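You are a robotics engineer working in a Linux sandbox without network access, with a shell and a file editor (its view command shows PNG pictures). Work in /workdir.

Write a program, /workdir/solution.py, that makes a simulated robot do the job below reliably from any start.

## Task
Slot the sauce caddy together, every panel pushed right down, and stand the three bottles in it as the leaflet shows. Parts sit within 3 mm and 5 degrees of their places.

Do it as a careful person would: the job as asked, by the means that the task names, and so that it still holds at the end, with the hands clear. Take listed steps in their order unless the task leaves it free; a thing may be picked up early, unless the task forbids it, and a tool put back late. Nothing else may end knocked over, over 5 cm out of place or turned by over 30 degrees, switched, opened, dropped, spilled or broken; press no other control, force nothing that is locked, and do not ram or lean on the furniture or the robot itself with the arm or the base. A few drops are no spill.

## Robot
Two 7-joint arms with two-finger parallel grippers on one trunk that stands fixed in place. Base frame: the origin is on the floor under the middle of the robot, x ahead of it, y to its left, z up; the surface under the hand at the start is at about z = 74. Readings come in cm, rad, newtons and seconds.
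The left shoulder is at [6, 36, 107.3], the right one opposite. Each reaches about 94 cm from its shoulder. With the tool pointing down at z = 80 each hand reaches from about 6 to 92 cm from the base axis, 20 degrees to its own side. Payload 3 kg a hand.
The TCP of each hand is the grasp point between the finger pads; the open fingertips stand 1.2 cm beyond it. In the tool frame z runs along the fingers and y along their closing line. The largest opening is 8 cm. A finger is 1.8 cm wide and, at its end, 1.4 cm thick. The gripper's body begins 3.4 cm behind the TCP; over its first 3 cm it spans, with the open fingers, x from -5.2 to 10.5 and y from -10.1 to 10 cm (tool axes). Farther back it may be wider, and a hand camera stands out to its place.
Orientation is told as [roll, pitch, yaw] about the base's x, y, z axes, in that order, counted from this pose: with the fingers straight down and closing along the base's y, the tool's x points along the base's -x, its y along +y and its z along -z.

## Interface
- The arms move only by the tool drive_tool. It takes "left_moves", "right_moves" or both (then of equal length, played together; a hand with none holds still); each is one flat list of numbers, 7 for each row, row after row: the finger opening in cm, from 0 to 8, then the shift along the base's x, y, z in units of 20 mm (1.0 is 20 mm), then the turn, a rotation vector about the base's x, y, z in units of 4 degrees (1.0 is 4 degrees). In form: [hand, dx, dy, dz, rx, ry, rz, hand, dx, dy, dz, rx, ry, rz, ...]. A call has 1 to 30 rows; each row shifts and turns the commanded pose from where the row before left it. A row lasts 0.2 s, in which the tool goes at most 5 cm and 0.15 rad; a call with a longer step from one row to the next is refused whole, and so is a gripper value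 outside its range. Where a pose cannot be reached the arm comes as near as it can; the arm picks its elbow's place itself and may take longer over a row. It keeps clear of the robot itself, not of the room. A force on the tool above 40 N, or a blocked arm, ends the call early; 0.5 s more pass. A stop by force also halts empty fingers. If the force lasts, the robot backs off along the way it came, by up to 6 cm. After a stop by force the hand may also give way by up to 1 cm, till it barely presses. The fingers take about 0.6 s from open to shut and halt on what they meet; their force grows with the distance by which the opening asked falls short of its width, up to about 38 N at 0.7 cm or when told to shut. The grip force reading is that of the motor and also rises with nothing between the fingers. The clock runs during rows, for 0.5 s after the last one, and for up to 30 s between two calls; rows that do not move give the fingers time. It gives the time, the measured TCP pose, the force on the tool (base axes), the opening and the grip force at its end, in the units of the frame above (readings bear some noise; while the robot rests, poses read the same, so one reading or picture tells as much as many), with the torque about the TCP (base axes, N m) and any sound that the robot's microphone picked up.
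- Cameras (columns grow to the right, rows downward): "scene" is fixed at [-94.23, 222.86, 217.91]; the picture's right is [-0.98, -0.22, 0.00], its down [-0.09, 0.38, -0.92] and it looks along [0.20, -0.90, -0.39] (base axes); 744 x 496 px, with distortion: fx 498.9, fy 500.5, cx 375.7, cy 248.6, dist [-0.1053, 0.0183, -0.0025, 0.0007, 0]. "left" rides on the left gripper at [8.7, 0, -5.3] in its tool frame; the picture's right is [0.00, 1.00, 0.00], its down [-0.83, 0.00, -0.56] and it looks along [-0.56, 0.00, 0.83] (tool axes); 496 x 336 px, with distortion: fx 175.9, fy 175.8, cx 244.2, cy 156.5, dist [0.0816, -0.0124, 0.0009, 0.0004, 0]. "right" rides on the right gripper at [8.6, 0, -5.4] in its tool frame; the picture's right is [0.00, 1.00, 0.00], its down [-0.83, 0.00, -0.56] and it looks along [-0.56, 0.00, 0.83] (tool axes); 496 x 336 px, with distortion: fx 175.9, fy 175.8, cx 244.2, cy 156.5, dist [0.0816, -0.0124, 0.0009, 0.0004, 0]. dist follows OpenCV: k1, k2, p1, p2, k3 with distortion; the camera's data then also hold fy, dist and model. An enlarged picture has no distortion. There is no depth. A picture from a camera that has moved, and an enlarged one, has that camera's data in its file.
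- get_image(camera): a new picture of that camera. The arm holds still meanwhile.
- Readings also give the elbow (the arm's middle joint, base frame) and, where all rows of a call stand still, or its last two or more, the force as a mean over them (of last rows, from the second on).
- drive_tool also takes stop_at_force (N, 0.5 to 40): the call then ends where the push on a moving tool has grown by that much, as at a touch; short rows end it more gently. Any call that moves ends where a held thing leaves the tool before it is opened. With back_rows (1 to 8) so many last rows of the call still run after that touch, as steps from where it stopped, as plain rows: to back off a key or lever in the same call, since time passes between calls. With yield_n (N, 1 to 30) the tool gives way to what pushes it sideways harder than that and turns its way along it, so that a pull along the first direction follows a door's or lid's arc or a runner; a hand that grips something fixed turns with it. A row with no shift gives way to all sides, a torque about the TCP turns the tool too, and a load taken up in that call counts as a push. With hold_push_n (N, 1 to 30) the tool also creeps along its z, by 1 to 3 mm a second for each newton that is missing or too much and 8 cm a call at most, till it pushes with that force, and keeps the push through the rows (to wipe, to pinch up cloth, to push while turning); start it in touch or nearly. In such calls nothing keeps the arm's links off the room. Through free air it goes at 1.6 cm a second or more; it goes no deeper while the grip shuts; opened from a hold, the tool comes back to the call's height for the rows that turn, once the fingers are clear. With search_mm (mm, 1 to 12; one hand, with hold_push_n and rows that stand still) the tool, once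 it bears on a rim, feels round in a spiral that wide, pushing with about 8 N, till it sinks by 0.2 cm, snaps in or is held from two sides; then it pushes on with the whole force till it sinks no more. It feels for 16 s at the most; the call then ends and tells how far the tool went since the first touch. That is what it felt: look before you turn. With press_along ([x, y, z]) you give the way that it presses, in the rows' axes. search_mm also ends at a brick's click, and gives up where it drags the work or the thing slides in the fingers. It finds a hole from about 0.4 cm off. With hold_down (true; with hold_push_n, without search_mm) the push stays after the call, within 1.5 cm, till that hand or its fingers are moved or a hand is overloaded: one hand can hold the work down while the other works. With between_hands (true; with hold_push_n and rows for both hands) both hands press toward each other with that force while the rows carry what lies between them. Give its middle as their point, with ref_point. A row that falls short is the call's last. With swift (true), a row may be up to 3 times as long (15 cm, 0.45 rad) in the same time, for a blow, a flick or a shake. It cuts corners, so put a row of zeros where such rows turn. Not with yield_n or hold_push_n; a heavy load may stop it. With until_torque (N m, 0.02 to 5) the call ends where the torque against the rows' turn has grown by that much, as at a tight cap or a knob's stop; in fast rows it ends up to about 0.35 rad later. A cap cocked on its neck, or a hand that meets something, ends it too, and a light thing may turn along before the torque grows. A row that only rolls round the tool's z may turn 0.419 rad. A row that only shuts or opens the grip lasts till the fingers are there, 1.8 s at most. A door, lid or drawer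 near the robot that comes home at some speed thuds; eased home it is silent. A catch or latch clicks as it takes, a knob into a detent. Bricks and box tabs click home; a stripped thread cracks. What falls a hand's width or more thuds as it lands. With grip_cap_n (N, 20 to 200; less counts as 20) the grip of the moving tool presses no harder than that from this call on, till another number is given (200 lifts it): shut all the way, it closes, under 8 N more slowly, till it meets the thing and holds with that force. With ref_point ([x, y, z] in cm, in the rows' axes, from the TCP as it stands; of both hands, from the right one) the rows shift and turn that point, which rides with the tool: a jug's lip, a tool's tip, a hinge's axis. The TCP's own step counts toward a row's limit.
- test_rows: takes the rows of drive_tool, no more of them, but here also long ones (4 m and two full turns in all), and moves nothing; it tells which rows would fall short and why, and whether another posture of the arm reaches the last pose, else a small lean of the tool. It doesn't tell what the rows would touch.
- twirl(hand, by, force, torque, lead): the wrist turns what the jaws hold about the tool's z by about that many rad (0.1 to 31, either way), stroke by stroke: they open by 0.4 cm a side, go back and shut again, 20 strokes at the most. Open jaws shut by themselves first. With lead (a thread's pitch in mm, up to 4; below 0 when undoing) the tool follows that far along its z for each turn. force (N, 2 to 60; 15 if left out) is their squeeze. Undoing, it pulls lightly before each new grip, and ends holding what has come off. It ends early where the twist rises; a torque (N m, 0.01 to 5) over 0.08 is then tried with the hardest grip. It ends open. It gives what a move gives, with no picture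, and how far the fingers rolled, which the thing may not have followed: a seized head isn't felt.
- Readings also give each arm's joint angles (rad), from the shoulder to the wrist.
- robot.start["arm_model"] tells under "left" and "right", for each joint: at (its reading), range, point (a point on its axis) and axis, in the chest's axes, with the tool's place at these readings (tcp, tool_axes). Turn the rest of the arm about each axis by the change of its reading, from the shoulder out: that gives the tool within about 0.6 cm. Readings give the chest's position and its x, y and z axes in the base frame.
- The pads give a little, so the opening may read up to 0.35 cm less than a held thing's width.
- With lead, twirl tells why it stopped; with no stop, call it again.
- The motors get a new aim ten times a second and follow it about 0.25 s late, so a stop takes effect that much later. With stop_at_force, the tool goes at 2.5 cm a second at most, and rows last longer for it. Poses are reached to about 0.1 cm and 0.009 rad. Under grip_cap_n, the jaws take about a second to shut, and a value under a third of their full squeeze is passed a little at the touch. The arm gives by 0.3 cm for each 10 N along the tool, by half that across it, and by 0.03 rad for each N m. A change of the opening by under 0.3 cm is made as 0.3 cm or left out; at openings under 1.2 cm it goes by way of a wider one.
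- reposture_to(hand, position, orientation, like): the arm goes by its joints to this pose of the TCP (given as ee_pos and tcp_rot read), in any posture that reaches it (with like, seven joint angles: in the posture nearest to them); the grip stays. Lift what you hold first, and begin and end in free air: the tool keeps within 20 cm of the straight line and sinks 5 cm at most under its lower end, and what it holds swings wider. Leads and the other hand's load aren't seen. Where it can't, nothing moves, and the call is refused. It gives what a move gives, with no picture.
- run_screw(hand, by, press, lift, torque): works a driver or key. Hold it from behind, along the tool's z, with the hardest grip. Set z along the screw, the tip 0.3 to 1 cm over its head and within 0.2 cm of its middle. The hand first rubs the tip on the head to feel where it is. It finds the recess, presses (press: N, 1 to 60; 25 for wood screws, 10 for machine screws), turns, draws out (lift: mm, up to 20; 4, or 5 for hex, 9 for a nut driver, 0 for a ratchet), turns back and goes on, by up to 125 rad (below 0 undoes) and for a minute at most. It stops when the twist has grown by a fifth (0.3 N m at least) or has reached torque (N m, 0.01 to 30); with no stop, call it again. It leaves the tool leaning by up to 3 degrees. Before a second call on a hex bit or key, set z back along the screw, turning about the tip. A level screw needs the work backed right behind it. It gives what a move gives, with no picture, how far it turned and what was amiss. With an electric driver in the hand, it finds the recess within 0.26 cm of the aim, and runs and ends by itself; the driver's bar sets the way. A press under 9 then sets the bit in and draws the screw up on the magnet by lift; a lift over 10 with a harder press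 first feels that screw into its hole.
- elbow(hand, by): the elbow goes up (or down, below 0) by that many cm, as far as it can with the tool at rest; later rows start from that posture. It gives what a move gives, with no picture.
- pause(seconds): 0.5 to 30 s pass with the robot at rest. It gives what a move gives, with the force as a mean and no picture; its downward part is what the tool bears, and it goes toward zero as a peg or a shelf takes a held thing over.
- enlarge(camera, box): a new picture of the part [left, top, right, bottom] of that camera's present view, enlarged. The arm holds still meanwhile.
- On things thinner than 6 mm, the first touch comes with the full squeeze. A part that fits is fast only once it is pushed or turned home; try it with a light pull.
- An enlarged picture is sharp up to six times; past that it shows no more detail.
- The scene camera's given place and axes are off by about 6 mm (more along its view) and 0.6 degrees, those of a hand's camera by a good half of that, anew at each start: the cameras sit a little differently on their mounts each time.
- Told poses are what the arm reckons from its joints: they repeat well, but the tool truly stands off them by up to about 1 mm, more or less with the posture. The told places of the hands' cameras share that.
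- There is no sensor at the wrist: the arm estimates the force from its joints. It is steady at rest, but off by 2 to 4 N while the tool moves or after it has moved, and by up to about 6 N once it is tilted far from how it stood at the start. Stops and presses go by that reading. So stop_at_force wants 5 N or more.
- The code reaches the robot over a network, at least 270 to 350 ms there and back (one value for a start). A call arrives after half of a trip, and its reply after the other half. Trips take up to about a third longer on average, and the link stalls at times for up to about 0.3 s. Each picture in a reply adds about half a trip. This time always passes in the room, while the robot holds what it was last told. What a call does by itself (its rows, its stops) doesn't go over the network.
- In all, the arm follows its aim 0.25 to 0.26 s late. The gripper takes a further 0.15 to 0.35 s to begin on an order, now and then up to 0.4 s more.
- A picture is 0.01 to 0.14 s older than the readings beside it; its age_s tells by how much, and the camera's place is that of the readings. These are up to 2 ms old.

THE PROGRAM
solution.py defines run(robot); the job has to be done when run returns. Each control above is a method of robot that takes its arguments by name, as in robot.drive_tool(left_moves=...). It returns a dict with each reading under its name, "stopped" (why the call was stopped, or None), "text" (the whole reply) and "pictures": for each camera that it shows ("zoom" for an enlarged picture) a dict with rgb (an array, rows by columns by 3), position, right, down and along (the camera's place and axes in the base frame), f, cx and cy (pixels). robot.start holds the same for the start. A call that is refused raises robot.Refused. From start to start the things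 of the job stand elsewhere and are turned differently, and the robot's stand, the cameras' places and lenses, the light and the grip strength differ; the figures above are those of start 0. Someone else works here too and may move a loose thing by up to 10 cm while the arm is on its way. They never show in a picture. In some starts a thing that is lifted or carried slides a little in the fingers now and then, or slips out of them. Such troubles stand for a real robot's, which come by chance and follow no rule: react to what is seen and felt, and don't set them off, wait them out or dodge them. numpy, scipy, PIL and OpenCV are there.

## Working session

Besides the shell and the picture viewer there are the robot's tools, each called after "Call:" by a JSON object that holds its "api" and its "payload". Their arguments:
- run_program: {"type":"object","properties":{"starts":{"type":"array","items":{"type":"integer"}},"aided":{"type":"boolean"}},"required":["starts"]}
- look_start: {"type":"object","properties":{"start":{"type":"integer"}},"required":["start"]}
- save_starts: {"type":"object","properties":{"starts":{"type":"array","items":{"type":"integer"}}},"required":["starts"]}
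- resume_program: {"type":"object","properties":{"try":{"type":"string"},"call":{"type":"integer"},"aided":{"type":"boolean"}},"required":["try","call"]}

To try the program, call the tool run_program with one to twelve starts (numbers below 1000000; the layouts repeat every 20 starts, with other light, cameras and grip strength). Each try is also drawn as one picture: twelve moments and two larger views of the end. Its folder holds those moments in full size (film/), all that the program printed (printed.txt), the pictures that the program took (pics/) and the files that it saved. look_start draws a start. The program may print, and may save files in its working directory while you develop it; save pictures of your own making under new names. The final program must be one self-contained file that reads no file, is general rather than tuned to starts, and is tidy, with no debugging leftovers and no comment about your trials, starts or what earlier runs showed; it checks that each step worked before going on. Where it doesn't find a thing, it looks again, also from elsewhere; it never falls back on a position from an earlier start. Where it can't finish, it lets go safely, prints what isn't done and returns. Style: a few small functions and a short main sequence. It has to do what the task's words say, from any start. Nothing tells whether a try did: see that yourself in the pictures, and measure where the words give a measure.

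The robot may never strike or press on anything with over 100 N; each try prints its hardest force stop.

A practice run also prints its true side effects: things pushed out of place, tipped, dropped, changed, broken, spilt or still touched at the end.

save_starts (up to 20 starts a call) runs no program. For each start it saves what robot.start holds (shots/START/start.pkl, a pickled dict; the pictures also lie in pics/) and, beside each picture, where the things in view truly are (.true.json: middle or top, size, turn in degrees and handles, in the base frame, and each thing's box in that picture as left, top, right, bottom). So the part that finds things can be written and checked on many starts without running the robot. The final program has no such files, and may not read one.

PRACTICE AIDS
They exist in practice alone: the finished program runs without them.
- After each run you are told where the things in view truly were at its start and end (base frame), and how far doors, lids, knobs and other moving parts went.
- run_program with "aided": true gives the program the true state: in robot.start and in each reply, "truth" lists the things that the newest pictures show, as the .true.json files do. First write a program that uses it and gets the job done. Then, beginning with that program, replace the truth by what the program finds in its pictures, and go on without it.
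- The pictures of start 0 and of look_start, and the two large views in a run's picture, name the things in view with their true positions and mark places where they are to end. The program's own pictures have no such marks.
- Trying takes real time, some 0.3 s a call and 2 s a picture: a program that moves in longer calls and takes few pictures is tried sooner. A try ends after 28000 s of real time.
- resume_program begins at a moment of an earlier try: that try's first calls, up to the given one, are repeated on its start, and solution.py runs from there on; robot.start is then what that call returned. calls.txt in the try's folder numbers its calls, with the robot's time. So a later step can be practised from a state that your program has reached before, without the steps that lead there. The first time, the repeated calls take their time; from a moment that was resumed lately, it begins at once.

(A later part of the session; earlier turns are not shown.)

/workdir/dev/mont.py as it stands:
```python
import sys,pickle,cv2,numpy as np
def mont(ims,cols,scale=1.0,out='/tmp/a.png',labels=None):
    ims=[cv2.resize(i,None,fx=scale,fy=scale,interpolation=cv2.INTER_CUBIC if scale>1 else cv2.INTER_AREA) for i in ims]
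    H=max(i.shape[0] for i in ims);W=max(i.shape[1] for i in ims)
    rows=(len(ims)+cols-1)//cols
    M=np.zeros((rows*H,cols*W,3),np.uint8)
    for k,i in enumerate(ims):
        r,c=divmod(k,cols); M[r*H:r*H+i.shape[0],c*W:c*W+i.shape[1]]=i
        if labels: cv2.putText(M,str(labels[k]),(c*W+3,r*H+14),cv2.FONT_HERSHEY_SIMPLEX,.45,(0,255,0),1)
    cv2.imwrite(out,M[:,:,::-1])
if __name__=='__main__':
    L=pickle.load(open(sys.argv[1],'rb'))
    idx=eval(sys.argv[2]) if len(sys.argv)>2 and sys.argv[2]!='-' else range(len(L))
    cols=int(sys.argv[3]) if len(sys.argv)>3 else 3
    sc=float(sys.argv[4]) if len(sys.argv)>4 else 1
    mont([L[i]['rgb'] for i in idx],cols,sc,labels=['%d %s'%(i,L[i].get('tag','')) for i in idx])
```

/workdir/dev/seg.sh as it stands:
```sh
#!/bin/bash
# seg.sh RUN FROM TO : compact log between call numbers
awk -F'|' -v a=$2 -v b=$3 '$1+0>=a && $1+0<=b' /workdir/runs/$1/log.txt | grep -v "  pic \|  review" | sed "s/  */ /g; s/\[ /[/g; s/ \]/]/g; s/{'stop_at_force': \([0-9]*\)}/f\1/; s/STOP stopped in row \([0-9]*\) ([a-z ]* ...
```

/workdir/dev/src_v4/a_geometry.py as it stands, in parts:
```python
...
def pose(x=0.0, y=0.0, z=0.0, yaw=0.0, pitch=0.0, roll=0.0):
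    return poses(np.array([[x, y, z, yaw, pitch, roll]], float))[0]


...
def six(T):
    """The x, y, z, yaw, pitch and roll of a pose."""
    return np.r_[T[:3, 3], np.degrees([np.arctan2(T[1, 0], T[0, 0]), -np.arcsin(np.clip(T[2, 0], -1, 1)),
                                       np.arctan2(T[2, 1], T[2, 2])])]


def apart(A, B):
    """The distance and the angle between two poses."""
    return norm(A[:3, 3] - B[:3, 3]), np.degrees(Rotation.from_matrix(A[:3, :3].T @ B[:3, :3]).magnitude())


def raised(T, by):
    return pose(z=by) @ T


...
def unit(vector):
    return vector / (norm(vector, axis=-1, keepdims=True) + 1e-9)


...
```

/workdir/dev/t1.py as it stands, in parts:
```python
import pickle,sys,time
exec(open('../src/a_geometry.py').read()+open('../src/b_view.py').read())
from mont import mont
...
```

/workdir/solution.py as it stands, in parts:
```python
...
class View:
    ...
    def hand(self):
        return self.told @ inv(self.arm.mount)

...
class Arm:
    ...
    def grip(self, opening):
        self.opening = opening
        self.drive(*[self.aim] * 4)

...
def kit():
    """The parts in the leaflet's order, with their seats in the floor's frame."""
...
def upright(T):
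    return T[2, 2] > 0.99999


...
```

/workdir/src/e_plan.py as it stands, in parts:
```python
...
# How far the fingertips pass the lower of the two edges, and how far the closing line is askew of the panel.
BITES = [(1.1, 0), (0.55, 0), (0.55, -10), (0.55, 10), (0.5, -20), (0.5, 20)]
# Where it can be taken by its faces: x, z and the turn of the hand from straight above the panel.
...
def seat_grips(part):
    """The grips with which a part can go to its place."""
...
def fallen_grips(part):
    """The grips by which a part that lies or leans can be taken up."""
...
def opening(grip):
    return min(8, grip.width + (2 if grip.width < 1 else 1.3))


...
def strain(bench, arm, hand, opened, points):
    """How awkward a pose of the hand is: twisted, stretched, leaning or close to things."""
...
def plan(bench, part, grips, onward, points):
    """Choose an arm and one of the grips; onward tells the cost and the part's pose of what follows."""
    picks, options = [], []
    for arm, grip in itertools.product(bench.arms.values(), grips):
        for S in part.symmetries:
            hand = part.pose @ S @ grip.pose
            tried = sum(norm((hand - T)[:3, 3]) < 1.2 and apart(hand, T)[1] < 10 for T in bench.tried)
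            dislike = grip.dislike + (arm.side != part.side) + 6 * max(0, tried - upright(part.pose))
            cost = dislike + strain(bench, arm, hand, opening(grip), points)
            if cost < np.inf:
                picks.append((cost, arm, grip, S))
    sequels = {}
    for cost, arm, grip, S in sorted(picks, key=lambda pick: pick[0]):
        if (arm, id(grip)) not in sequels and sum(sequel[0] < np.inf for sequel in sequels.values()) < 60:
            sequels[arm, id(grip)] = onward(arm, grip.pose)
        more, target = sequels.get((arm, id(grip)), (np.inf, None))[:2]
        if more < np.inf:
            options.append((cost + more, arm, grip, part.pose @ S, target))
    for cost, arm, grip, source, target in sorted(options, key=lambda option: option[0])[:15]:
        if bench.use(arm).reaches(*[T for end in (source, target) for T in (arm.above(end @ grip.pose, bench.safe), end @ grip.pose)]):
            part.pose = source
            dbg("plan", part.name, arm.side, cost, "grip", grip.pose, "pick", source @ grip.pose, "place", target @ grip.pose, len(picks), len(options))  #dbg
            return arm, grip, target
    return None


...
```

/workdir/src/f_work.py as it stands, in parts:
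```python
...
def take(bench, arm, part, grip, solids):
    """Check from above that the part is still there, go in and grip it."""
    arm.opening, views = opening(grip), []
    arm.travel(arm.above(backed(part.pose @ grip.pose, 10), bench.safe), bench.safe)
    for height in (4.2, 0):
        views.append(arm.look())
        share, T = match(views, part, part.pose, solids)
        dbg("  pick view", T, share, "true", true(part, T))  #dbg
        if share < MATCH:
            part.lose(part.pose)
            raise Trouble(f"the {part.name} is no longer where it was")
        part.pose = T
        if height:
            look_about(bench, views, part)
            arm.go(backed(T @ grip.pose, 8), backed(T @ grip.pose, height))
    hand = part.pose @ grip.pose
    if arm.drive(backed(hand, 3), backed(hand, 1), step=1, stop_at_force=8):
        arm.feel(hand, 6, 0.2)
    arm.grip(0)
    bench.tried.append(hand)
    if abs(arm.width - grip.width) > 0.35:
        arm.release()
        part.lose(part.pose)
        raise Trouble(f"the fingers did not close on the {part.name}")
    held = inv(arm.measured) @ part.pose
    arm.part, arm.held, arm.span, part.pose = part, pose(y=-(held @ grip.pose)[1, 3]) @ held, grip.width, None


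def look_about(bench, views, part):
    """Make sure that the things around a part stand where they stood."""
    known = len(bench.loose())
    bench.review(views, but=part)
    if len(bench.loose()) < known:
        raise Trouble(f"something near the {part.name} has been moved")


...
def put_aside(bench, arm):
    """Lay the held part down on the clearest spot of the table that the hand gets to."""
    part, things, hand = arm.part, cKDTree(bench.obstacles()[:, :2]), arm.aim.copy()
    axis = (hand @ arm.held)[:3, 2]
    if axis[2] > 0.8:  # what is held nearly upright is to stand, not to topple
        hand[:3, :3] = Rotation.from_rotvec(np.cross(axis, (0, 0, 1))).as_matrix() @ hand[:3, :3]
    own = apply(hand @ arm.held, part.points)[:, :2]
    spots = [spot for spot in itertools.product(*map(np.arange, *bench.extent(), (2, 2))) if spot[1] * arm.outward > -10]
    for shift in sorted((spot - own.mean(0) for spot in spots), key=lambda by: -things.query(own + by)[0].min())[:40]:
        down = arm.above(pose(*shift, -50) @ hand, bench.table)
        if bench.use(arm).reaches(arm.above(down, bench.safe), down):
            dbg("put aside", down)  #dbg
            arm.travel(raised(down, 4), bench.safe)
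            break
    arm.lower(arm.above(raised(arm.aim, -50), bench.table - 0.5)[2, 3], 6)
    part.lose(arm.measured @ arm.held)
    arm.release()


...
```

```bash
cd /workdir; python3 - <<'E'
p='src/e_plan.py'; s=open(p).read()
s=s.replace("BITES = [(1.1, 0), (0.55, 0), (0.55, -10), (0.55, 10), (0.5, -20), (0.5, 20)]","BITES = [(1.1, 0), (0.55, 0), (0.55, -10), (0.55, 10)]")
old=s[s.index("            tried = sum("):s.index("                picks.append((cost, arm, grip, S))")]
new='''            tried = sum(norm((hand - T)[:3, 3]) < 1.2 and apart(hand, T)[1] < 10 for T in bench.tried)
            dislike = grip.dislike + (arm.side != part.side) + 6 * max(0, tried - upright(part.pose))
            cost = dislike + strain(bench, arm, hand, opening(grip), points)
            if cost < np.inf and (tried < 2 or upright(part.pose)):
'''
s=s.replace(old,new); open(p,'w').write(s)
p='src/f_work.py'; s=open(p).read()
old=s[s.index("    held = inv(arm.measured) @ part.pose\n"):s.index("def look_about")]
new='''    held = inv(arm.measured) @ part.pose
    held = turning(held[:3, :3] @ np.rint(grip.pose[:3, 1]), (0, 1, 0)) @ held  # the pads set it square
    arm.part, arm.held, arm.span, part.pose = part, pose(y=-(held @ grip.pose)[1, 3]) @ held, grip.width, None


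'''
s=s.replace(old,new)
s=s.replace("        hand[:3, :3] = Rotation.from_rotvec(np.cross(axis, (0, 0, 1))).as_matrix() @ hand[:3, :3]\n","        hand[:3, :3] = turning(axis, (0, 0, 1))[:3, :3] @ hand[:3, :3]\n")
open(p,'w').write(s)
p='src/a_geometry.py'; s=open(p).read()
s=s.replace('''def raised(T, by):''','''def turning(a, b):
    """The least turn about the origin that takes the direction a to the direction b."""
    out = np.eye(4)
    out[:3, :3] = Rotation.from_rotvec(unit(np.cross(a, b)) * np.arctan2(norm(np.cross(a, b)), a @ b)).as_matrix()
    return out


def raised(T, by):''')
open(p,'w').write(s)
E
./build.sh dev dev/x_resume.py; python3 - <<'E'
import runpy
g=runpy.run_path('/workdir/solution.py'); import numpy as np
globals().update(g)
for p in kit():
    gs=seat_grips(p)+fallen_grips(p)
    print(p.name,set(tuple(np.rint(x.pose[:3,1]).astype(int).tolist()) for x in gs))
print(six(turning(np.array([0,1,.2]),(0,1,0))), turning(np.array([0,1.,0]),(0,1,0)))
E
```

```text
1728 solution.py
divider panel {(0, 1, 0), (0, -1, 0), (1, 0, 0), (-1, 0, 0), (0, 0, -1), (0, 0, 1)}
divider panel {(0, 1, 0), (0, -1, 0), (1, 0, 0), (-1, 0, 0), (0, 0, -1), (0, 0, 1)}
end panel {(0, 1, 0), (0, -1, 0), (1, 0, 0), (-1, 0, 0), (0, 0, -1), (0, 0, 1)}
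end panel {(0, 1, 0), (0, -1, 0), (1, 0, 0), (-1, 0, 0), (0, 0, -1), (0, 0, 1)}
handle panel {(0, 0, -1), (0, -1, 0), (0, 0, 1), (0, 1, 0)}
side rail {(0, 0, -1), (0, -1, 0), (0, 0, 1), (0, 1, 0)}
side rail {(0, 0, -1), (0, -1, 0), (0, 0, 1), (0, 1, 0)}
ketchup bottle {(0, 1, 0)}
mustard bottle {(0, 1, 0)}
mayonnaise bottle {(0, 1, 0)}
[  0.     0.     0.     0.     0.   -11.31] [[1. 0. 0. 0.]
 [0. 1. 0. 0.]
 [0. 0. 1. 0.]
 [0. 0. 0. 1.]]
```

Call:
{"api": "resume_program", "payload": {"try": "028_start56", "call": 342, "aided": true}}

```text
start 56: the program ran to its end; ended at 880 s after 94 calls; force stops 0; side effects: none; picture: runs/031_start56/film.png
truly, at the start (base frame, cm): caddy floor middle [49.9, -14.1, 74.7], turned -99.0 degrees; end panel middle [36.9, 20.4, 78.2], turned -88.0 degrees; divider panel middle [37.1, 11.2, 78.2], turned -88.0 degrees; divider panel middle [37.2, 6.6, 78.2], turned -88.0 degrees; end panel middle [37.0, 15.8, 78.2], turned -88.0 degrees; side rail middle [36.4, -41.6, 77.7], turned -90.0 degrees; side rail middle [42.4, -41.6, 77.7], turned -90.0 degrees; handle panel middle [50.4, -41.6, 81.5], turned -90.0 degrees; ketchup bottle middle [58.4, 4.3, 82.1], turned 178.0 degrees; mustard bottle middle [69.3, 25.9, 76.4], turned 92.0 degrees; mayonnaise bottle middle [54.5, 13.9, 82.1], turned -88.0 degrees; sauce caddy leaflet middle [75.2, -13.5, 87.3], turned -91.0 degrees; caddy divider board middle [43.5, 13.6, 75.4], turned -88.0 degrees; caddy rail board middle [46.4, -41.6, 75.2], turned -90.0 degrees
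truly, at the end (base frame, cm): caddy floor middle [43.7, -13.1, 74.7], turned -99.0 degrees; end panel middle [42.0, -23.2, 77.6], turned -99.0 degrees; divider panel middle [44.2, -9.7, 77.6], turned -99.0 degrees; divider panel middle [43.1, -16.5, 77.6], turned -99.0 degrees; end panel middle [45.3, -3.0, 77.6], turned -99.0 degrees; side rail middle [49.8, -14.0, 78.2], turned -99.0 degrees; side rail middle [37.5, -12.2, 78.2], turned -99.0 degrees; handle panel middle [43.7, -13.1, 82.0], turned -99.0 degrees; ketchup bottle middle [58.5, 4.3, 82.1], turned 178.0 degrees; mustard bottle middle [69.3, 25.9, 76.4], turned 92.0 degrees; mayonnaise bottle middle [54.5, 13.8, 82.1], turned -88.0 degrees; caddy divider board middle [43.5, 13.4, 75.4], turned -88.0 degrees; caddy rail board middle [49.4, -41.4, 75.2], turned -89.0 degrees; sauce caddy leaflet middle [75.2, -13.5, 87.3], turned -91.0 degrees
Setback: the fingers did not close on the side rail.
```

Call:
{"api": "resume_program", "payload": {"try": "023_start42", "call": 184, "aided": true}}

```text
start 42: the program ran to its end; ended at 541 s after 78 calls; force stops 1, the hardest at 40 N; side effects: none; picture: runs/032_start42/film.png
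truly, at the start (base frame, cm): caddy floor middle [59.9, 9.0, 74.7], turned -2.0 degrees; end panel middle [46.6, 41.0, 78.2], turned -89.0 degrees; divider panel middle [46.8, 31.8, 78.2], turned -89.0 degrees; divider panel middle [47.0, 27.2, 78.2], turned -89.0 degrees; end panel middle [46.7, 36.4, 78.2], turned -89.0 degrees; side rail middle [47.5, -26.3, 77.7], turned -94.0 degrees; side rail middle [53.4, -26.7, 77.7], turned -94.0 degrees; handle panel middle [61.4, -27.3, 81.5], turned -94.0 degrees; ketchup bottle middle [63.9, 24.1, 82.1], turned -99.0 degrees; mustard bottle middle [52.5, 56.3, 76.4], turned -176.0 degrees; mayonnaise bottle middle [64.3, 34.6, 82.1], turned -89.0 degrees; caddy divider board middle [53.3, 34.3, 75.4], turned -89.0 degrees; caddy rail board middle [57.4, -27.0, 75.2], turned -94.0 degrees; sauce caddy leaflet middle [84.0, 8.5, 87.3], turned -88.0 degrees
truly, at the end (base frame, cm): caddy floor middle [56.3, 8.4, 74.7], turned 0.0 degrees; end panel middle [66.5, 8.4, 77.6], turned -180.0 degrees; divider panel middle [59.7, 8.4, 77.6], turned -180.0 degrees; divider panel middle [53.0, 8.4, 77.6], turned -180.0 degrees; side rail middle [47.5, -26.3, 77.7], turned -94.0 degrees; side rail middle [53.4, -26.7, 77.7], turned -94.0 degrees; handle panel middle [61.4, -27.3, 81.5], turned -94.0 degrees; ketchup bottle middle [62.4, 21.6, 82.1], turned -89.0 degrees; mustard bottle middle [52.5, 56.3, 76.4], turned -176.0 degrees; mayonnaise bottle middle [60.8, 32.0, 82.1], turned -79.0 degrees; sauce caddy leaflet middle [84.0, 8.5, 87.3], turned -88.0 degrees; caddy divider board middle [50.0, 29.8, 75.4], turned -79.0 degrees; caddy rail board middle [57.4, -27.0, 75.2], turned -94.0 degrees; dehumidifier fan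 middle [68.0, -74.0, 91.0], turned to -0.0 degrees (shut 0.0, open 360.0)
truly, parts that move: dehumidifier fan turns from 0 (shut) to 360 (open) degrees: -0 at the start, -0 to -0 on the way, -0 at the end
```

```bash
cd /workdir; dev/seg.sh 031_start56 18 70 170 | head -70; echo; dev/seg.sh 032_start42 18 80 170 | head -80
```

```text
18|684 floor [43.62 -13.08 74.62 -98.75 -0. 0.] 0.77
18|684 search side rail [44.07 -40.08 75.01 93.03 0.2 70.12] 0.79 False [0.79 0.72 0.62 0.52 0.43] [0. 0.04 0.04] t72
19|684 plan side rail right 20.33 grip [1.5 -0.43 2.88 19.72 3.4 80.59] pick [46.7 -41.44 76.4 -83.4 19.49 10.48] place [52.09 -2.84 101.14 -13.01 11.86 41.66] 7 7
20|718 r 11 [45.02 -41.6 93.8] [-83.71 19.71 10.31] F [0.9, 3.7, -0.6] w 6.95 0.0 
21|718 pick view [44.06 -40.04 75.19 -86.92 0.05 -74.44] 0.87 true [-0.05 -0.01 0.06] t72
22|721 r 5 [46.33 -41.44 80.58] [-85.08 20.11 5.9] F [1.2, 1.9, -0.2] w 6.95 0.1 
23|721 pick view [44.02 -40.04 75.11 -86.91 -0.06 -72.64] 0.86 true [0.01 -0. 0.05] t72
24|724 r 4 f8 [46.59 -41.38 77.39] [-84.51 19.88 7.56] F [3.6, -0.1, 0.1] w 6.95 0.1 
25|726 r 5 f6 [46.67 -41.4 76.92] [-84.51 19.88 7.51] F [2.4, 1.8, 1.9] w 6.95 0.0 TOUCH5
26|728 r 4 [46.69 -41.43 76.93] [-84.51 19.88 8.02] F [2.6, 0.5, 2.6] w 0.0 30.7 
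27|730 r 4 [46.69 -41.43 76.93] [-84.51 19.88 8.02] F [1.7, 0.6, 0.9] w 1.21 0.1 
28|732 r 3 [46.35 -42.74 80.62] [-84.51 19.88 7.91] F [3.5, 1.2, -0.5] w 1.21 0.1 
28|732 TROUBLE the fingers did not close on the side rail
28|732 ===== side rail
29|733 l 1 [43.88 49.99 107.91] [0.52 -0.29 -0.11] F [-0.3, 0.5, -0.8] w 0.0 32.7 
30|736 r 9 [46.32 -42.84 93.49] [-84.51 19.88 7.91] F [2.2, 2.3, 0.0] w 1.21 0.0 
32|740 r 16 [38.43 -26.71 95.88] [-14.73 -9.91 0.34] F [0.7, -1.6, 0.8] w 1.21 0.0 
35|742 r 4 [39.96 -32.03 95.84] [0.23 -10.31 0.17] F [0.8, 1.0, 1.4] w 1.21 0.0 
38|746 r 8 [36.65 -52.01 95.9] [15.18 -9.8 0.17] F [1.8, 1.2, 1.8] w 1.21 0.0 
41|749 r 9 [50.68 -51.96 97.91] [45.09 14.9 0.23] F [0.6, -2.6, 0.3] w 1.21 0.1 
44|753 r 9 [50.68 -39.98 99.96] [0.29 19.77 0.11] F [1.6, -2.2, -1.3] w 1.21 0.0 
47|756 r 7 [50.65 -28.03 97.92] [-30.02 15.13 0.29] F [1.5, -1.2, -1.1] w 1.21 0.2 
48|756 floor [43.58 -13.08 74.61 -98.7 -0. 0.] 0.76
48|756 search side rail [46.82 -39.94 75.18 91.07 -0.09 90.83] 0.77 False [0.77 0.69 0.49 0.47 0.42] [-0.02 -0.01 0.06] t90
49|756 plan side rail right 18.35 grip [5.5 -0.65 2.8 0. -0. 90.] pick [49.73 -45.39 75.78 -88.93 0.09 -0.83] place [54.42 -2.14 99.75 -10.73 10.55 44.01] 19 19
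50|791 r 12 [49.87 -45.55 92.73] [-88.69 0. -0.52] F [2.3, 0.3, -0.7] w 6.86 0.1 
51|791 pick view [46.79 -39.93 75.2 -88.84 0.4 -89.57] 0.87 true [0.01 -0.03 -0.02] t90
52|793 r 5 [49.66 -45.5 80.01] [-88.46 0.17 0.57] F [-1.6, -1.3, -0.2] w 6.86 0.0 
53|793 pick view [46.78 -39.95 75.11 -89. -0.08 -90.81] 0.86 true [0.02 -0. 0.13] t90
54|796 r 5 f8 [49.68 -45.51 76.73] [-88.87 -0.23 -0.57] F [0.5, -0.3, 1.5] w 6.86 0.0 
55|798 r 5 f6 [49.75 -45.52 76.14] [-88.87 -0.23 -0.46] F [0.5, -0.7, 0.4] w 6.86 0.0 TOUCH5
56|800 r 4 [49.74 -45.52 76.13] [-88.87 -0.23 -0.46] F [0.8, -0.8, 0.6] w 5.48 42.3 
57|801 r 2 [49.67 -45.54 79.06] [-88.87 -0.23 -0.57] F [1.8, -1.4, -0.7] w 5.48 41.8 
58|801 held [-5.62 -2.86 -1.06 0.12 0.15 -90.03] 0.7 true [0.05 -0.03 0.19] t90 0
58|801 seat inf
59|805 r 4 [49.67 -45.58 92.94] [-88.87 -0.23 -0.57] F [1.7, -1.3, 0.0] w 5.48 42.6 
60|805 held [-5.62 -2.86 -1.07 0.15 0.15 -90.02] 0.79 true [0.05 -0. 0.11] t90 0
62|812 r 19 [54.47 -2.31 99.79] [-10.83 10.71 44.] F [2.5, -0.2, -0.4] w 5.48 42.2 
63|812 meeting 14.2 [54.49 -2.28 99.9 -10.84 10.65 43.98] [41.51 2.28 102.97 0.1 0.1 -44.99] [-8.3 0. 4.7 0. -15. 0.]
64|812 held [-5.62 -2.86 -1.07 0.15 0.15 -90.04] 0.77 true [-0.03 -0.05 0.16] t47 0
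65|818 l 14 [41.47 9.31 109.94] [-0.11 0.29 -44.98] F [0.1, 1.3, -1.4] w 2.6 0.1 
66|818 pick view [47.66 -2.94 98.06 -10.66 10.81 -45.84] 0.92 true [0.61 0.43 0.23] t47
67|820 l 3 [40.87 4.75 105.82] [-0.11 0.17 -44.98] F [0.5, 0.4, 0.0] w 2.6 0.1 
68|820 pick view [47.74 -2.99 98.01 -10.46 10.68 -45.98] 0.87 true [0.54 0.48 0.28] t47
69|823 l 5 f8 [40.9 2.46 103.49] [0.4 0.17 -44.98] F [0.5, 2.7, -0.5] w 2.6 0.0 
70|825 l 6 f6 [40.98 1.72 102.78] [0.4 0.17 -44.98] F [1.2, 1.9, -1.3] w 2.6 0.0 

18|378 floor [56.22 8.96 74.59 -1.97 -0. 0.] 0.68
18|378 search end panel [49.92 31.05 75.59 2.15 0.62 58.04] 0.7 False [0.75 0.75 0.7 0.58 0.49] [0.2 -0.05 0.12] t58
18|378 shift -7.51 [-5.56 -15. 0.]
18|378 shift -6.33 [-6.8 -7.33 0.]
18|378 shift 21.62 [-3.48 -9.38 0.]
18|378 shift 22.93 [0.22 -6. 0.]
18|378 shift 23.1 [0.37 -9.99 0.]
18|378 shift 23.42 [2.5 -5.45 0.]
18|378 shift 23.46 [-2.09 -5.63 0.]
18|378 shift 24.35 [1.25 -2.73 0.]
18|378 drag left [48.5 26.84 79.7 -30. -0. 0.] [-5.56 -15. -3.31]
19|413 l 14 [48.52 26.79 82.76] [-29.79 0.29 -0.17] F [0.8, 0.3, 0.0] w 0.0 22.4 
20|416 l 14 f6 [48.56 26.78 80.11] [-29.79 0.29 -0.06] F [0.6, 1.3, -1.1] w 0.0 21.8 TOUCH8
21|417 l 4 {'hold_push_n': 8, 'press_along': [0, 0, -1]} [48.1 25.56 80.08] [-29.62 0.11 0.11] F [0.2, 6.3, 7.9] w 0.0 22.0 
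22|419 l 4 {'hold_push_n': 8, 'press_along': [0, 0, -1]} [47.65 24.17 80.08] [-29.74 0.11 0.23] F [2.4, 7.1, 8.2] w 0.0 22.3 
23|421 l 4 {'hold_push_n': 8, 'press_along': [0, 0, -1]} [47.05 22.7 80.08] [-29.79 0.06 0.11] F [3.0, 3.4, 5.2] w 0.0 22.6 
24|423 l 4 {'hold_push_n': 8, 'press_along': [0, 0, -1]} [46.6 21.41 80.06] [-29.79 0.17 0.17] F [3.0, 5.4, 8.1] w 0.0 21.8 
25|424 l 4 {'hold_push_n': 8, 'press_along': [0, 0, -1]} [46.1 20.05 80.06] [-29.79 0.17 0.17] F [3.2, 6.5, 7.9] w 0.0 21.9 
26|426 l 4 {'hold_push_n': 8, 'press_along': [0, 0, -1]} [45.51 18.87 80.08] [-29.74 0.29 0.23] F [1.4, 8.0, 6.1] w 0.0 22.2 
27|428 l 4 {'hold_push_n': 8, 'press_along': [0, 0, -1]} [44.86 17.21 78.71] [-29.79 0.29 -0.11] F [0.5, 1.8, -0.3] w 0.0 21.8 
28|429 l 4 {'hold_push_n': 8, 'press_along': [0, 0, -1]} [44.38 15.89 77.64] [-29.79 0.29 -0.11] F [-0.5, 1.6, -0.3] w 0.0 21.9 
29|431 l 4 {'hold_push_n': 8, 'press_along': [0, 0, -1]} [43.95 14.64 76.65] [-29.79 0.11 0.06] F [0.6, 0.8, 0.4] w 0.99 0.0 STOP stopped in row 4 (left hand): the force 
30|433 l 3 [43.93 14.68 79.62] [-29.79 0.11 0.06] F [0.3, 0.3, -0.6] w 0.0 0.0 
32|437 l 12 [34.44 2.24 95.86] [15.18 -9.97 -0.4] F [0.7, 1.0, 0.1] w 0.0 0.1 
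35|440 l 6 [32.44 14.21 95.85] [0. -9.91 0.] F [0.9, 1.4, -1.9] w 0.0 0.1 
38|443 l 6 [38.21 24.53 95.86] [-15.01 -9.8 0.11] F [1.2, 2.9, 0.0] w 0.0 0.1 
41|446 l 9 [48.43 26.25 97.86] [-44.98 15.18 -0.29] F [-0.2, 0.6, -1.0] w 0.0 0.0 
44|450 l 9 [48.44 14.28 99.91] [-0.11 20.23 -0.11] F [0.3, 0.5, 0.7] w 0.0 0.1 
47|453 l 7 [48.43 2.3 97.96] [30.02 15.3 0.23] F [1.2, 1.9, -0.5] w 0.0 0.1 
48|453 floor [56.35 8.52 74.57 0.19 -0. 0.] 0.7
48|453 search end panel [42.22 35.18 75.89 11.58 -0. 0.] 0.73 False [0.73 0.72 0.51 0.48 0.48] [0.18 -0.08 0.06] t0
49|453 plan end panel left 0.31 grip [0. 0. 4.3 0. -0. 0.] pick [42.22 35.18 80.19 11.58 -0. 0.] place [66.55 8.56 79.57 -89.81 -0. 0.] 92 77
50|488 l 12 [42.18 35.33 92.65] [11.69 0. -0.17] F [0.3, 1.2, -1.6] w 2.58 0.2 
51|488 pick view [42.21 35.17 75.89 11.55 -0. 0.] 0.83 true [0.19 -0.07 0.06] t0
52|491 l 4 [42.21 35.27 84.45] [11.8 0.29 -0.17] F [0.9, -0.5, -0.2] w 2.58 0.0 
53|491 pick view [42.21 35.18 75.89 11.57 -0. 0.] 0.84 true [0.19 -0.08 0.06] t0
54|494 l 4 f8 [42.19 35.31 81.28] [11.8 0.29 -0.17] F [0.8, 1.1, -0.5] w 2.58 0.0 
55|495 l 5 f6 [42.23 35.3 80.25] [11.8 0.17 -0.17] F [0.8, 1.1, -0.5] w 2.58 0.0 
56|498 l 4 [42.22 35.26 80.26] [11.69 0.29 -0.23] F [0.9, 0.0, -0.4] w 0.61 27.5 
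57|499 l 2 [42.23 35.21 83.21] [11.69 0.29 -0.11] F [0.9, 1.6, -0.7] w 0.61 28.1 
58|499 held [-0.04 0.07 -4.31 0.05 -0.38 0.01] 0.7 true [0.24 -0.04 0.07] t0 1
58|499 seat 0.16
59|499 carry [84. 84. 84. 84. 87. 88. 88. 88. 87.]
60|506 l 16 [66.6 8.69 83.87] [-89.78 0.52 -0.11] F [1.8, 1.6, -0.8] w 0.61 28.0 
61|507 l 1 [66.42 8.39 83.8] [-89.67 0.52 -0.17] F [1.3, 1.4, -1.3] w 0.61 28.1 
62|507 held [-0.04 0.06 -4.32 -0.01 -0.38 -0.] 0.69 true [0.18 -0.04 0.06] t0 0
62|507 floor [56.36 8.52 74.6 0.18 -0. 0.] 0.74
63|511 l 1 [66.41 8.45 82.23] [-89.67 0.52 -0.11] F [1.0, 0.7, -0.6] w 0.61 27.9 
64|511 held [-0.04 0.06 -4.32 -0.04 -0.38 -0.04] 0.69 true [0.18 -0.1 0.06] t0 0
64|511 floor [56.37 8.55 74.59 0.19 -0. 0.] 0.74
65|514 l 1 [66.42 8.4 81.19] [-89.67 0.52 -0.17] F [0.2, 1.1, -0.9] w 0.61 28.3 
65|514 aim [66.51 8.51 79.61 -89.77 0.38 0.04] off [0.1 -0.11 1.58 0.1 0.13 -0.21]
66|516 l 10 f7 [66.41 8.4 80.76] [-89.78 0.29 -0.23] F [0.3, 0.4, -0.3] w 0.61 28.1 TOUCH4
67|520 l 17 [66.48 8.49 80.56] [-89.73 0.29 0.11] F [2.8, 1.3, 2.2] w 0.61 28.3 
68|523 l 8 f9 [66.46 8.49 79.63] [-89.78 0.29 0.] F [1.4, 1.4, 0.9] w 0.61 27.7 TOUCH8
68|523 left 0.52
69|525 l 4 [66.46 8.49 79.63] [-89.78 0.29 0.] F [0.7, 1.2, 0.3] w 1.8 0.1 
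70|527 l 3 [66.37 8.37 83.67] [-89.78 0.29 0.] F [1.4, 0.3, -1.8] w 1.8 0.1 
71|529 l 4 [66.41 8.4 83.64] [-89.78 0.29 0.] F [1.1, 0.7, -1.6] w 0.0 21.9 
72|530 l 3 [66.54 11.67 82.91] [-89.73 0.29 0.] F [1.6, 0.7, -0.2] w 0.0 22.6 
73|533 l 9 f14 [66.64 11.67 82.2] [-89.73 0.29 0.] F [1.0, 1.7, 1.1] w 0.0 22.2 TOUCH9
74|534 l 1 [66.41 11.63 83.96] [-89.78 -0.17 0.06] F [1.6, 0.5, -0.9] w 0.0 22.0 
75|535 l 1 [66.58 11.65 84.21] [-89.78 -0.17 0.06] F [0.5, 0.9, -1.1] w 0.0 21.8 
76|537 l 4 [66.55 5.5 83.02] [-89.84 0.11 0.] F [1.9, 1.3, 0.8] w 0.0 21.4 
77|540 l 9 f14 [66.66 5.47 82.22] [-89.78 0. 0.17] F [1.2, 1.2, 1.4] w 0.0 21.3 TOUCH9
78|541 l 1 [66.47 5.53 84.03] [-89.78 -0.17 -0.29] F [1.0, 0.8, -0.4] w 0.0 22.2 
78|541 proud [0.11 0.13]
78|541 real 280 s cpu 109 s
```

```bash
cd /workdir; pkill -f t_hold3; cat dev/mkfallen.py | cut -c1-250; cat dev/t_grip.py | cut -c1-250; cat dev/full.py | cut -c1-250
```

```text
import re,glob,pickle,sys,numpy as np
out=[]
for d in sorted(sum([glob.glob('/workdir/runs/'+p+'*/log.txt') for p in sys.argv[1:]],[])):
    L=None; pic=None; lines=open(d).read().split('\n')
    for n,l in enumerate(lines):
        m=re.search(r'  pic (\d+)',l)
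        if m: pic=int(m[1])
        m=re.search(r'search (\w+ \w+) \[([^\]]*)\] (\S+) False',l)
        if m:
            q=np.array(m[2].split(),float)
            if abs(q[4])+abs(q[5])<.5: continue
            L=L or pickle.load(open(d[:-3]+'pkl','rb')); st=L[pic].get('state')
            if st: out.append(dict(run=d.split('/')[-2],pic=pic,name=m[1],q=q,state=st,call=l.split('|')[0]))
pickle.dump(out,open('/workdir/dev/fallen.pkl','wb')); print(len(out), sum('racks' in o['state'] for o in out))
exec(open('/workdir/dev/full.py').read())
import io,contextlib
def bench_of(st):
    b=Bench(FakeRobot); b.floor=st['floor']; b.table=st['table']; b.leaflet=[(LEAFLET,T) for T in st['leaflet']]
    for p,q in zip(b.parts,st['parts']): p.pose=q['pose']; p.placed=q['placed']; p.stood=q.get('stood')
    b.racks=[(list(RACKS.values())[i],T) for i,T in st['racks']]
    return b
LAST=[None]
def dbg(*a):
    if a[0]=='plan': LAST[0]=a
def try_plan(b,part,T):
    part.pose=T; LAST[0]=None
    way=plan_move(b,part,seat_grips(part),seats(b,part)); kind='move'
    if not way: part.pose=T; way=plan_hand_over(b,part); kind='over'
    if way: return '%s %.0f'%(kind,LAST[0][3])
    return '-'
if __name__=='__main__':
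  F=[o for o in pickle.load(open('/workdir/dev/fallen.pkl','rb')) if 'racks' in o['state'] and 'bottle' not in o['name']]
  seen=[]
  for o in F:
    if any(r==o['run'] and norm(q[:3]-o['q'][:3])<1 for r,q in seen): continue
    seen.append((o['run'],o['q']))
    if len(sys.argv)>1 and not any(a in o['run']+':'+o['call'] for a in sys.argv[1:]): continue
    b=bench_of(o['state']); part=[p for p in b.parts if p.name==o['name'] and p.pose is None and not p.placed][0]; T=pose(*o['q']); t=time.process_time()
    r=[try_plan(b,part,raised(T,dz)) for dz in (0,-.15)]; t=time.process_time()-t; part.pose=T
    d=''
    if '-' in r: w=plan_drag(b,part); d='drag %s'%(w and w[2].round())
    print(o['run'],o['call'],o['name'][:4],'z%.1f'%(apply(T,[part.shape.middle])[0,2]-b.table),'slope z%.0f x%.0f'%tuple(np.degrees(np.arcsin(np.abs(T[2,[2,0]])))),r,'%.0fs'%(t/2),d,flush=True)
import pickle,glob,sys,time,re
exec(''.join(open(f).read() for f in sorted(glob.glob('/workdir/src/*.py'))))
sys.path.insert(0,'/workdir/dev')
from mont import mont
np.set_printoptions(precision=2,suppress=True,linewidth=200)
def dbg(*a): print(*[six(x) if isinstance(x,np.ndarray) and x.shape==(4,4) else round(float(x),2) if isinstance(x,(float,np.floating)) else x for x in a])
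def true(*a): return ''
class FakeRobot:
    start=pickle.load(open('/workdir/shots/0/start.pkl','rb'))
Arm.reaches=lambda s,*g: True
Bench.use=lambda s,a: a
def bench_at(run,i):
    L=pickle.load(open(glob.glob('/workdir/runs/'+run+'/log.pkl')[0],'rb')); st=L[i]['state']
    b=Bench(FakeRobot); b.floor=st['floor']; b.table=st['table']; b.leaflet=[(LEAFLET,T) for T in st['leaflet']]
    for p,q in zip(b.parts,st['parts']): p.pose=q['pose']; p.placed=q['placed']
    b.racks=[(list(RACKS.values())[i],T) for i,T in st.get('racks',[])]
    for p,q in zip(b.parts,st['parts']): p.stood=q.get('stood')
    for h,a in b.arms.items(): s=st['arms'][h]; a.camera_error=s['camera_error']; a.wood=s['wood']; a.mounts=[six(s['mount'])]; a.aim=s['aim']
    V=[]
    for p in L:
        a=b.arms[p['hand']]; a.note(p['st']); v=View(p,a); v.p=p; V.append(v)
    return b,V
def draw(v,shape,T,solids=(),z=2,im=None):
    if im is None: im=cv2.resize(v.p['rgb'],None,fx=z,fy=z,interpolation=cv2.INTER_CUBIC)
    o=Outline(v,shape,T,list(solids),4)
    if len(o.points)==0: return im
    off,w=o.offsets()
    for p,a,b in zip(o.pixels,off,w):
        cv2.circle(im,tuple(np.rint((p+.5)*z-.5).astype(int)),1,(0,255,0) if b>.4 and abs(a)<1.2 else (255,0,255),-1)
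    return im
```

```bash
cd /workdir; python3 dev/mkfallen.py 02 03; timeout 560 python3 dev/t_grip.py
```

```text
128 89
023_start40 125 divi z1.4 slope z7 x6 ['over 15', 'over 16'] 15s 
023_start40 298 hand z7.3 slope z0 x0 ['over 16', 'over 16'] 5s 
023_start40 378 side z0.7 slope z0 x3 ['-', '-'] 1s drag [-15.  -6.   0.]
023_start40 404 side z0.8 slope z6 x2 ['-', '-'] 1s drag [-10.   2.   0.]
023_start40 432 side z0.2 slope z1 x0 ['-', '-'] 0s drag None
023_start40 457 side z0.1 slope z0 x0 ['-', '-'] 0s drag None
023_start40 482 side z0.2 slope z0 x0 ['-', '-'] 1s drag None
023_start40 508 side z0.2 slope z0 x0 ['over 22', '-'] 1s drag None
023_start40 532 side z0.1 slope z0 x0 ['-', '-'] 0s drag None
023_start40 711 side z0.1 slope z0 x0 ['-', '-'] 1s drag None
023_start40 783 side z0.1 slope z0 x0 ['-', '-'] 1s drag None
023_start40 1012 side z0.1 slope z0 x0 ['-', '-'] 0s drag [-3.  1.  0.]
023_start41 101 divi z1.5 slope z0 x9 ['over 11', 'over 12'] 16s 
023_start41 271 hand z1.5 slope z11 x0 ['over 16', 'over 17'] 1s 
023_start41 352 side z9.7 slope z89 x0 ['move 4', 'move 4'] 0s 
023_start42 183 end  z2.9 slope z32 x1 ['-', '-'] 2s drag [ -6. -15.  -3.]
023_start42 207 end  z2.8 slope z33 x0 ['over 26', '-'] 2s drag [  0. -10.  -3.]
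023_start42 231 end  z2.8 slope z32 x0 ['-', '-'] 2s drag [  0. -10.  -3.]
023_start42 279 end  z2.9 slope z32 x0 ['-', '-'] 2s drag [-4. -9. -3.]
023_start43 152 divi z1.8 slope z2 x0 ['over 12', 'over 12'] 6s 
023_start43 237 end  z1.7 slope z0 x0 ['over 11', 'over 11'] 18s 
023_start43 347 hand z10.6 slope z82 x8 ['move 1', 'move 1'] 0s 
023_start43 433 side z2.8 slope z14 x4 ['over 14', 'over 14'] 3s 
023_start44 99 divi z1.7 slope z1 x0 ['over 12', 'over 14'] 15s 
023_start44 264 hand z11.3 slope z68 x22 ['move 2', 'move 2'] 0s 
023_start44 351 side z6.8 slope z83 x7 ['move 4', 'move 4'] 0s 
023_start45 181 end  z4.7 slope z90 x0 ['move 0', 'move 0'] 1s 
023_start45 269 side z6.8 slope z83 x7 ['move 6', 'move 7'] 0s 
023_start45 336 side z9.8 slope z75 x0 ['move 7', 'move 7'] 0s 
023_start47 342 side z6.9 slope z86 x0 ['move 4', 'move 4'] 0s 
023_start49 154 end  z4.1 slope z35 x0 ['over 37', 'over 44'] 4s 
023_start49 322 hand z10.7 slope z73 x17 ['move 1', 'move 1'] 0s 
023_start49 404 side z7.4 slope z71 x19 ['move 4', 'move 4'] 0s 
024_start42 18 end  z2.9 slope z32 x1 ['-', '-'] 2s drag [ -6. -15.  -3.]
024_start42 111 end  z2.6 slope z23 x7 ['over 12', 'over 12'] 15s 
025_start40 18 side z0.7 slope z1 x3 ['-', '-'] 1s drag [-15.  -6.   0.]
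025_start40 52 side z0.9 slope z5 x3 ['over 16', 'over 16'] 2s 
026_start49 18 end  z4.1 slope z35 x0 ['over 37', 'over 44'] 4s 
027_start50 207 hand z7.6 slope z90 x0 ['move 1', 'move 1'] 0s 
027_start53 230 end  z1.7 slope z4 x9 ['over 13', 'over 13'] 11s 
027_start54 122 divi z4.3 slope z89 x0 ['move 0', 'move 0'] 1s 
028_start56 342 side z2.0 slope z20 x0 ['over 22', '-'] 1s drag [  1. -16.  -2.]
028_start58 303 side z3.8 slope z90 x0 ['move 4', 'move 4'] 0s 
028_start61 109 divi z1.1 slope z4 x5 ['over 13', 'over 13'] 15s 
029_start56 18 side z2.0 slope z20 x0 ['-', '-'] 1s drag [  1. -16.  -2.]
030_start42 18 end  z2.9 slope z32 x1 ['-', '-'] 2s drag [ -6. -15.  -3.]
030_start42 148 end  z2.9 slope z33 x0 ['-', '-'] 2s drag [-9.  4. -3.]
031_start56 18 side z2.0 slope z20 x0 ['over 20', '-'] 1s drag [  1. -16.  -2.]
031_start56 48 side z1.2 slope z1 x0 ['over 18', 'over 19'] 1s 
```

```bash
cd /workdir; dev/seg.sh 024_start42 18 115 150 | grep "search\|drag\|hold_push\|f15\|f6\|plan\|TROUB" | sed "s/{'hold_push_n': 8, 'press_along': \[0, 0, -1\]}/HP/"; echo; dev/seg.sh 028_start56 340 700 150 | grep "search\|drag\|hold_push\|f15\|plan\|TROUB" | sed "s/{'hold_push_n': 8, 'press_along': \[0, 0, -1\]}/HP/" | head -50
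```

```text
18|361 search end panel [49.93 31.04 75.59 2.18 0.6 57.96] 0.68 False [0.75 0.68 0.62 0.58 0.44] [0.19 -0.04 0.11] t58
18|361 drag left [48.51 26.83 79.71 -30. -0. 0.] [-6.8 -7.33 -3.32]
20|398 l 14 f6 [48.57 26.77 80.11] [-29.91 0.11 -0.23] F [-0.6, 0.6, 0.8] w 0.0 22.4 TOUCH9
21|400 l 4 HP [47.79 25.91 80.08] [-29.79 0. 0.11] F [3.6, 6.3, 8.2] w 0.0 22.3 
22|402 l 4 HP [46.63 24.69 79.75] [-29.91 0.11 -0.11] F [0.6, 0.5, 1.1] w 0.0 22.1 
23|404 l 4 HP [45.64 23.6 78.66] [-29.91 0.11 -0.11] F [0.6, 1.5, 0.9] w 0.0 22.2 
24|405 l 4 HP [44.66 22.53 77.66] [-29.91 0.11 -0.11] F [0.1, -0.4, 0.0] w 0.0 21.3 
25|407 l 4 HP [43.74 21.58 76.63] [-29.91 0.11 -0.11] F [1.0, 1.9, -0.2] w 0.0 21.3 
26|409 l 4 HP [43.01 20.51 76.1] [-29.79 -0.11 0.11] F [4.1, 2.1, 6.3] w 0.0 22.1 
27|410 l 4 HP [42.06 19.58 76.1] [-29.79 -0.11 0.23] F [5.3, 4.2, 9.8] w 0.0 22.3 
47|433 search end panel [44.56 39.45 75.89 2.4 -0. 0.] 0.76 False [0.76 0.73 0.51 0.49 0.47] [0.14 -0.05 0.06] t0
48|433 plan end panel left 0.23 grip [0. 0. 4.3 0. -0. 0.] pick [44.56 39.45 80.19 2.4 -0. 0.] place [66.45 8.58 79.54 -92. -0. 0.] 64 64
50|468 TROUBLE something near the end panel has been moved
71|491 search end panel NOT FOUND [0.72 0.72 0.72 0.5 0.38]
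92|547 search end panel NOT FOUND [0.72 0.45 0.43 0.18 0.13]
111|602 search end panel [48.19 25.27 77.33 -15.08 7.37 112.74] 0.73 False [0.76 0.73 0.46 0.46 0.44] [0.16 -0.1 0.13] t113

342|666 search side rail [44.07 -40.07 74.99 93.19 -0.02 70.43] 0.82 False [0.82 0.73 0.62 0.53 0.42] [-0. 0.03 0.07] t72
342|666 TROUBLE no grip on the side rail leaves the hand room
344|698 TROUBLE no grip on the side rail leaves the hand room
346|701 TROUBLE no grip on the side rail leaves the hand room
348|704 TROUBLE no grip on the side rail leaves the hand room
350|707 TROUBLE no grip on the side rail leaves the hand room
352|710 TROUBLE no grip on the side rail leaves the hand room
354|713 TROUBLE no grip on the side rail leaves the hand room
```

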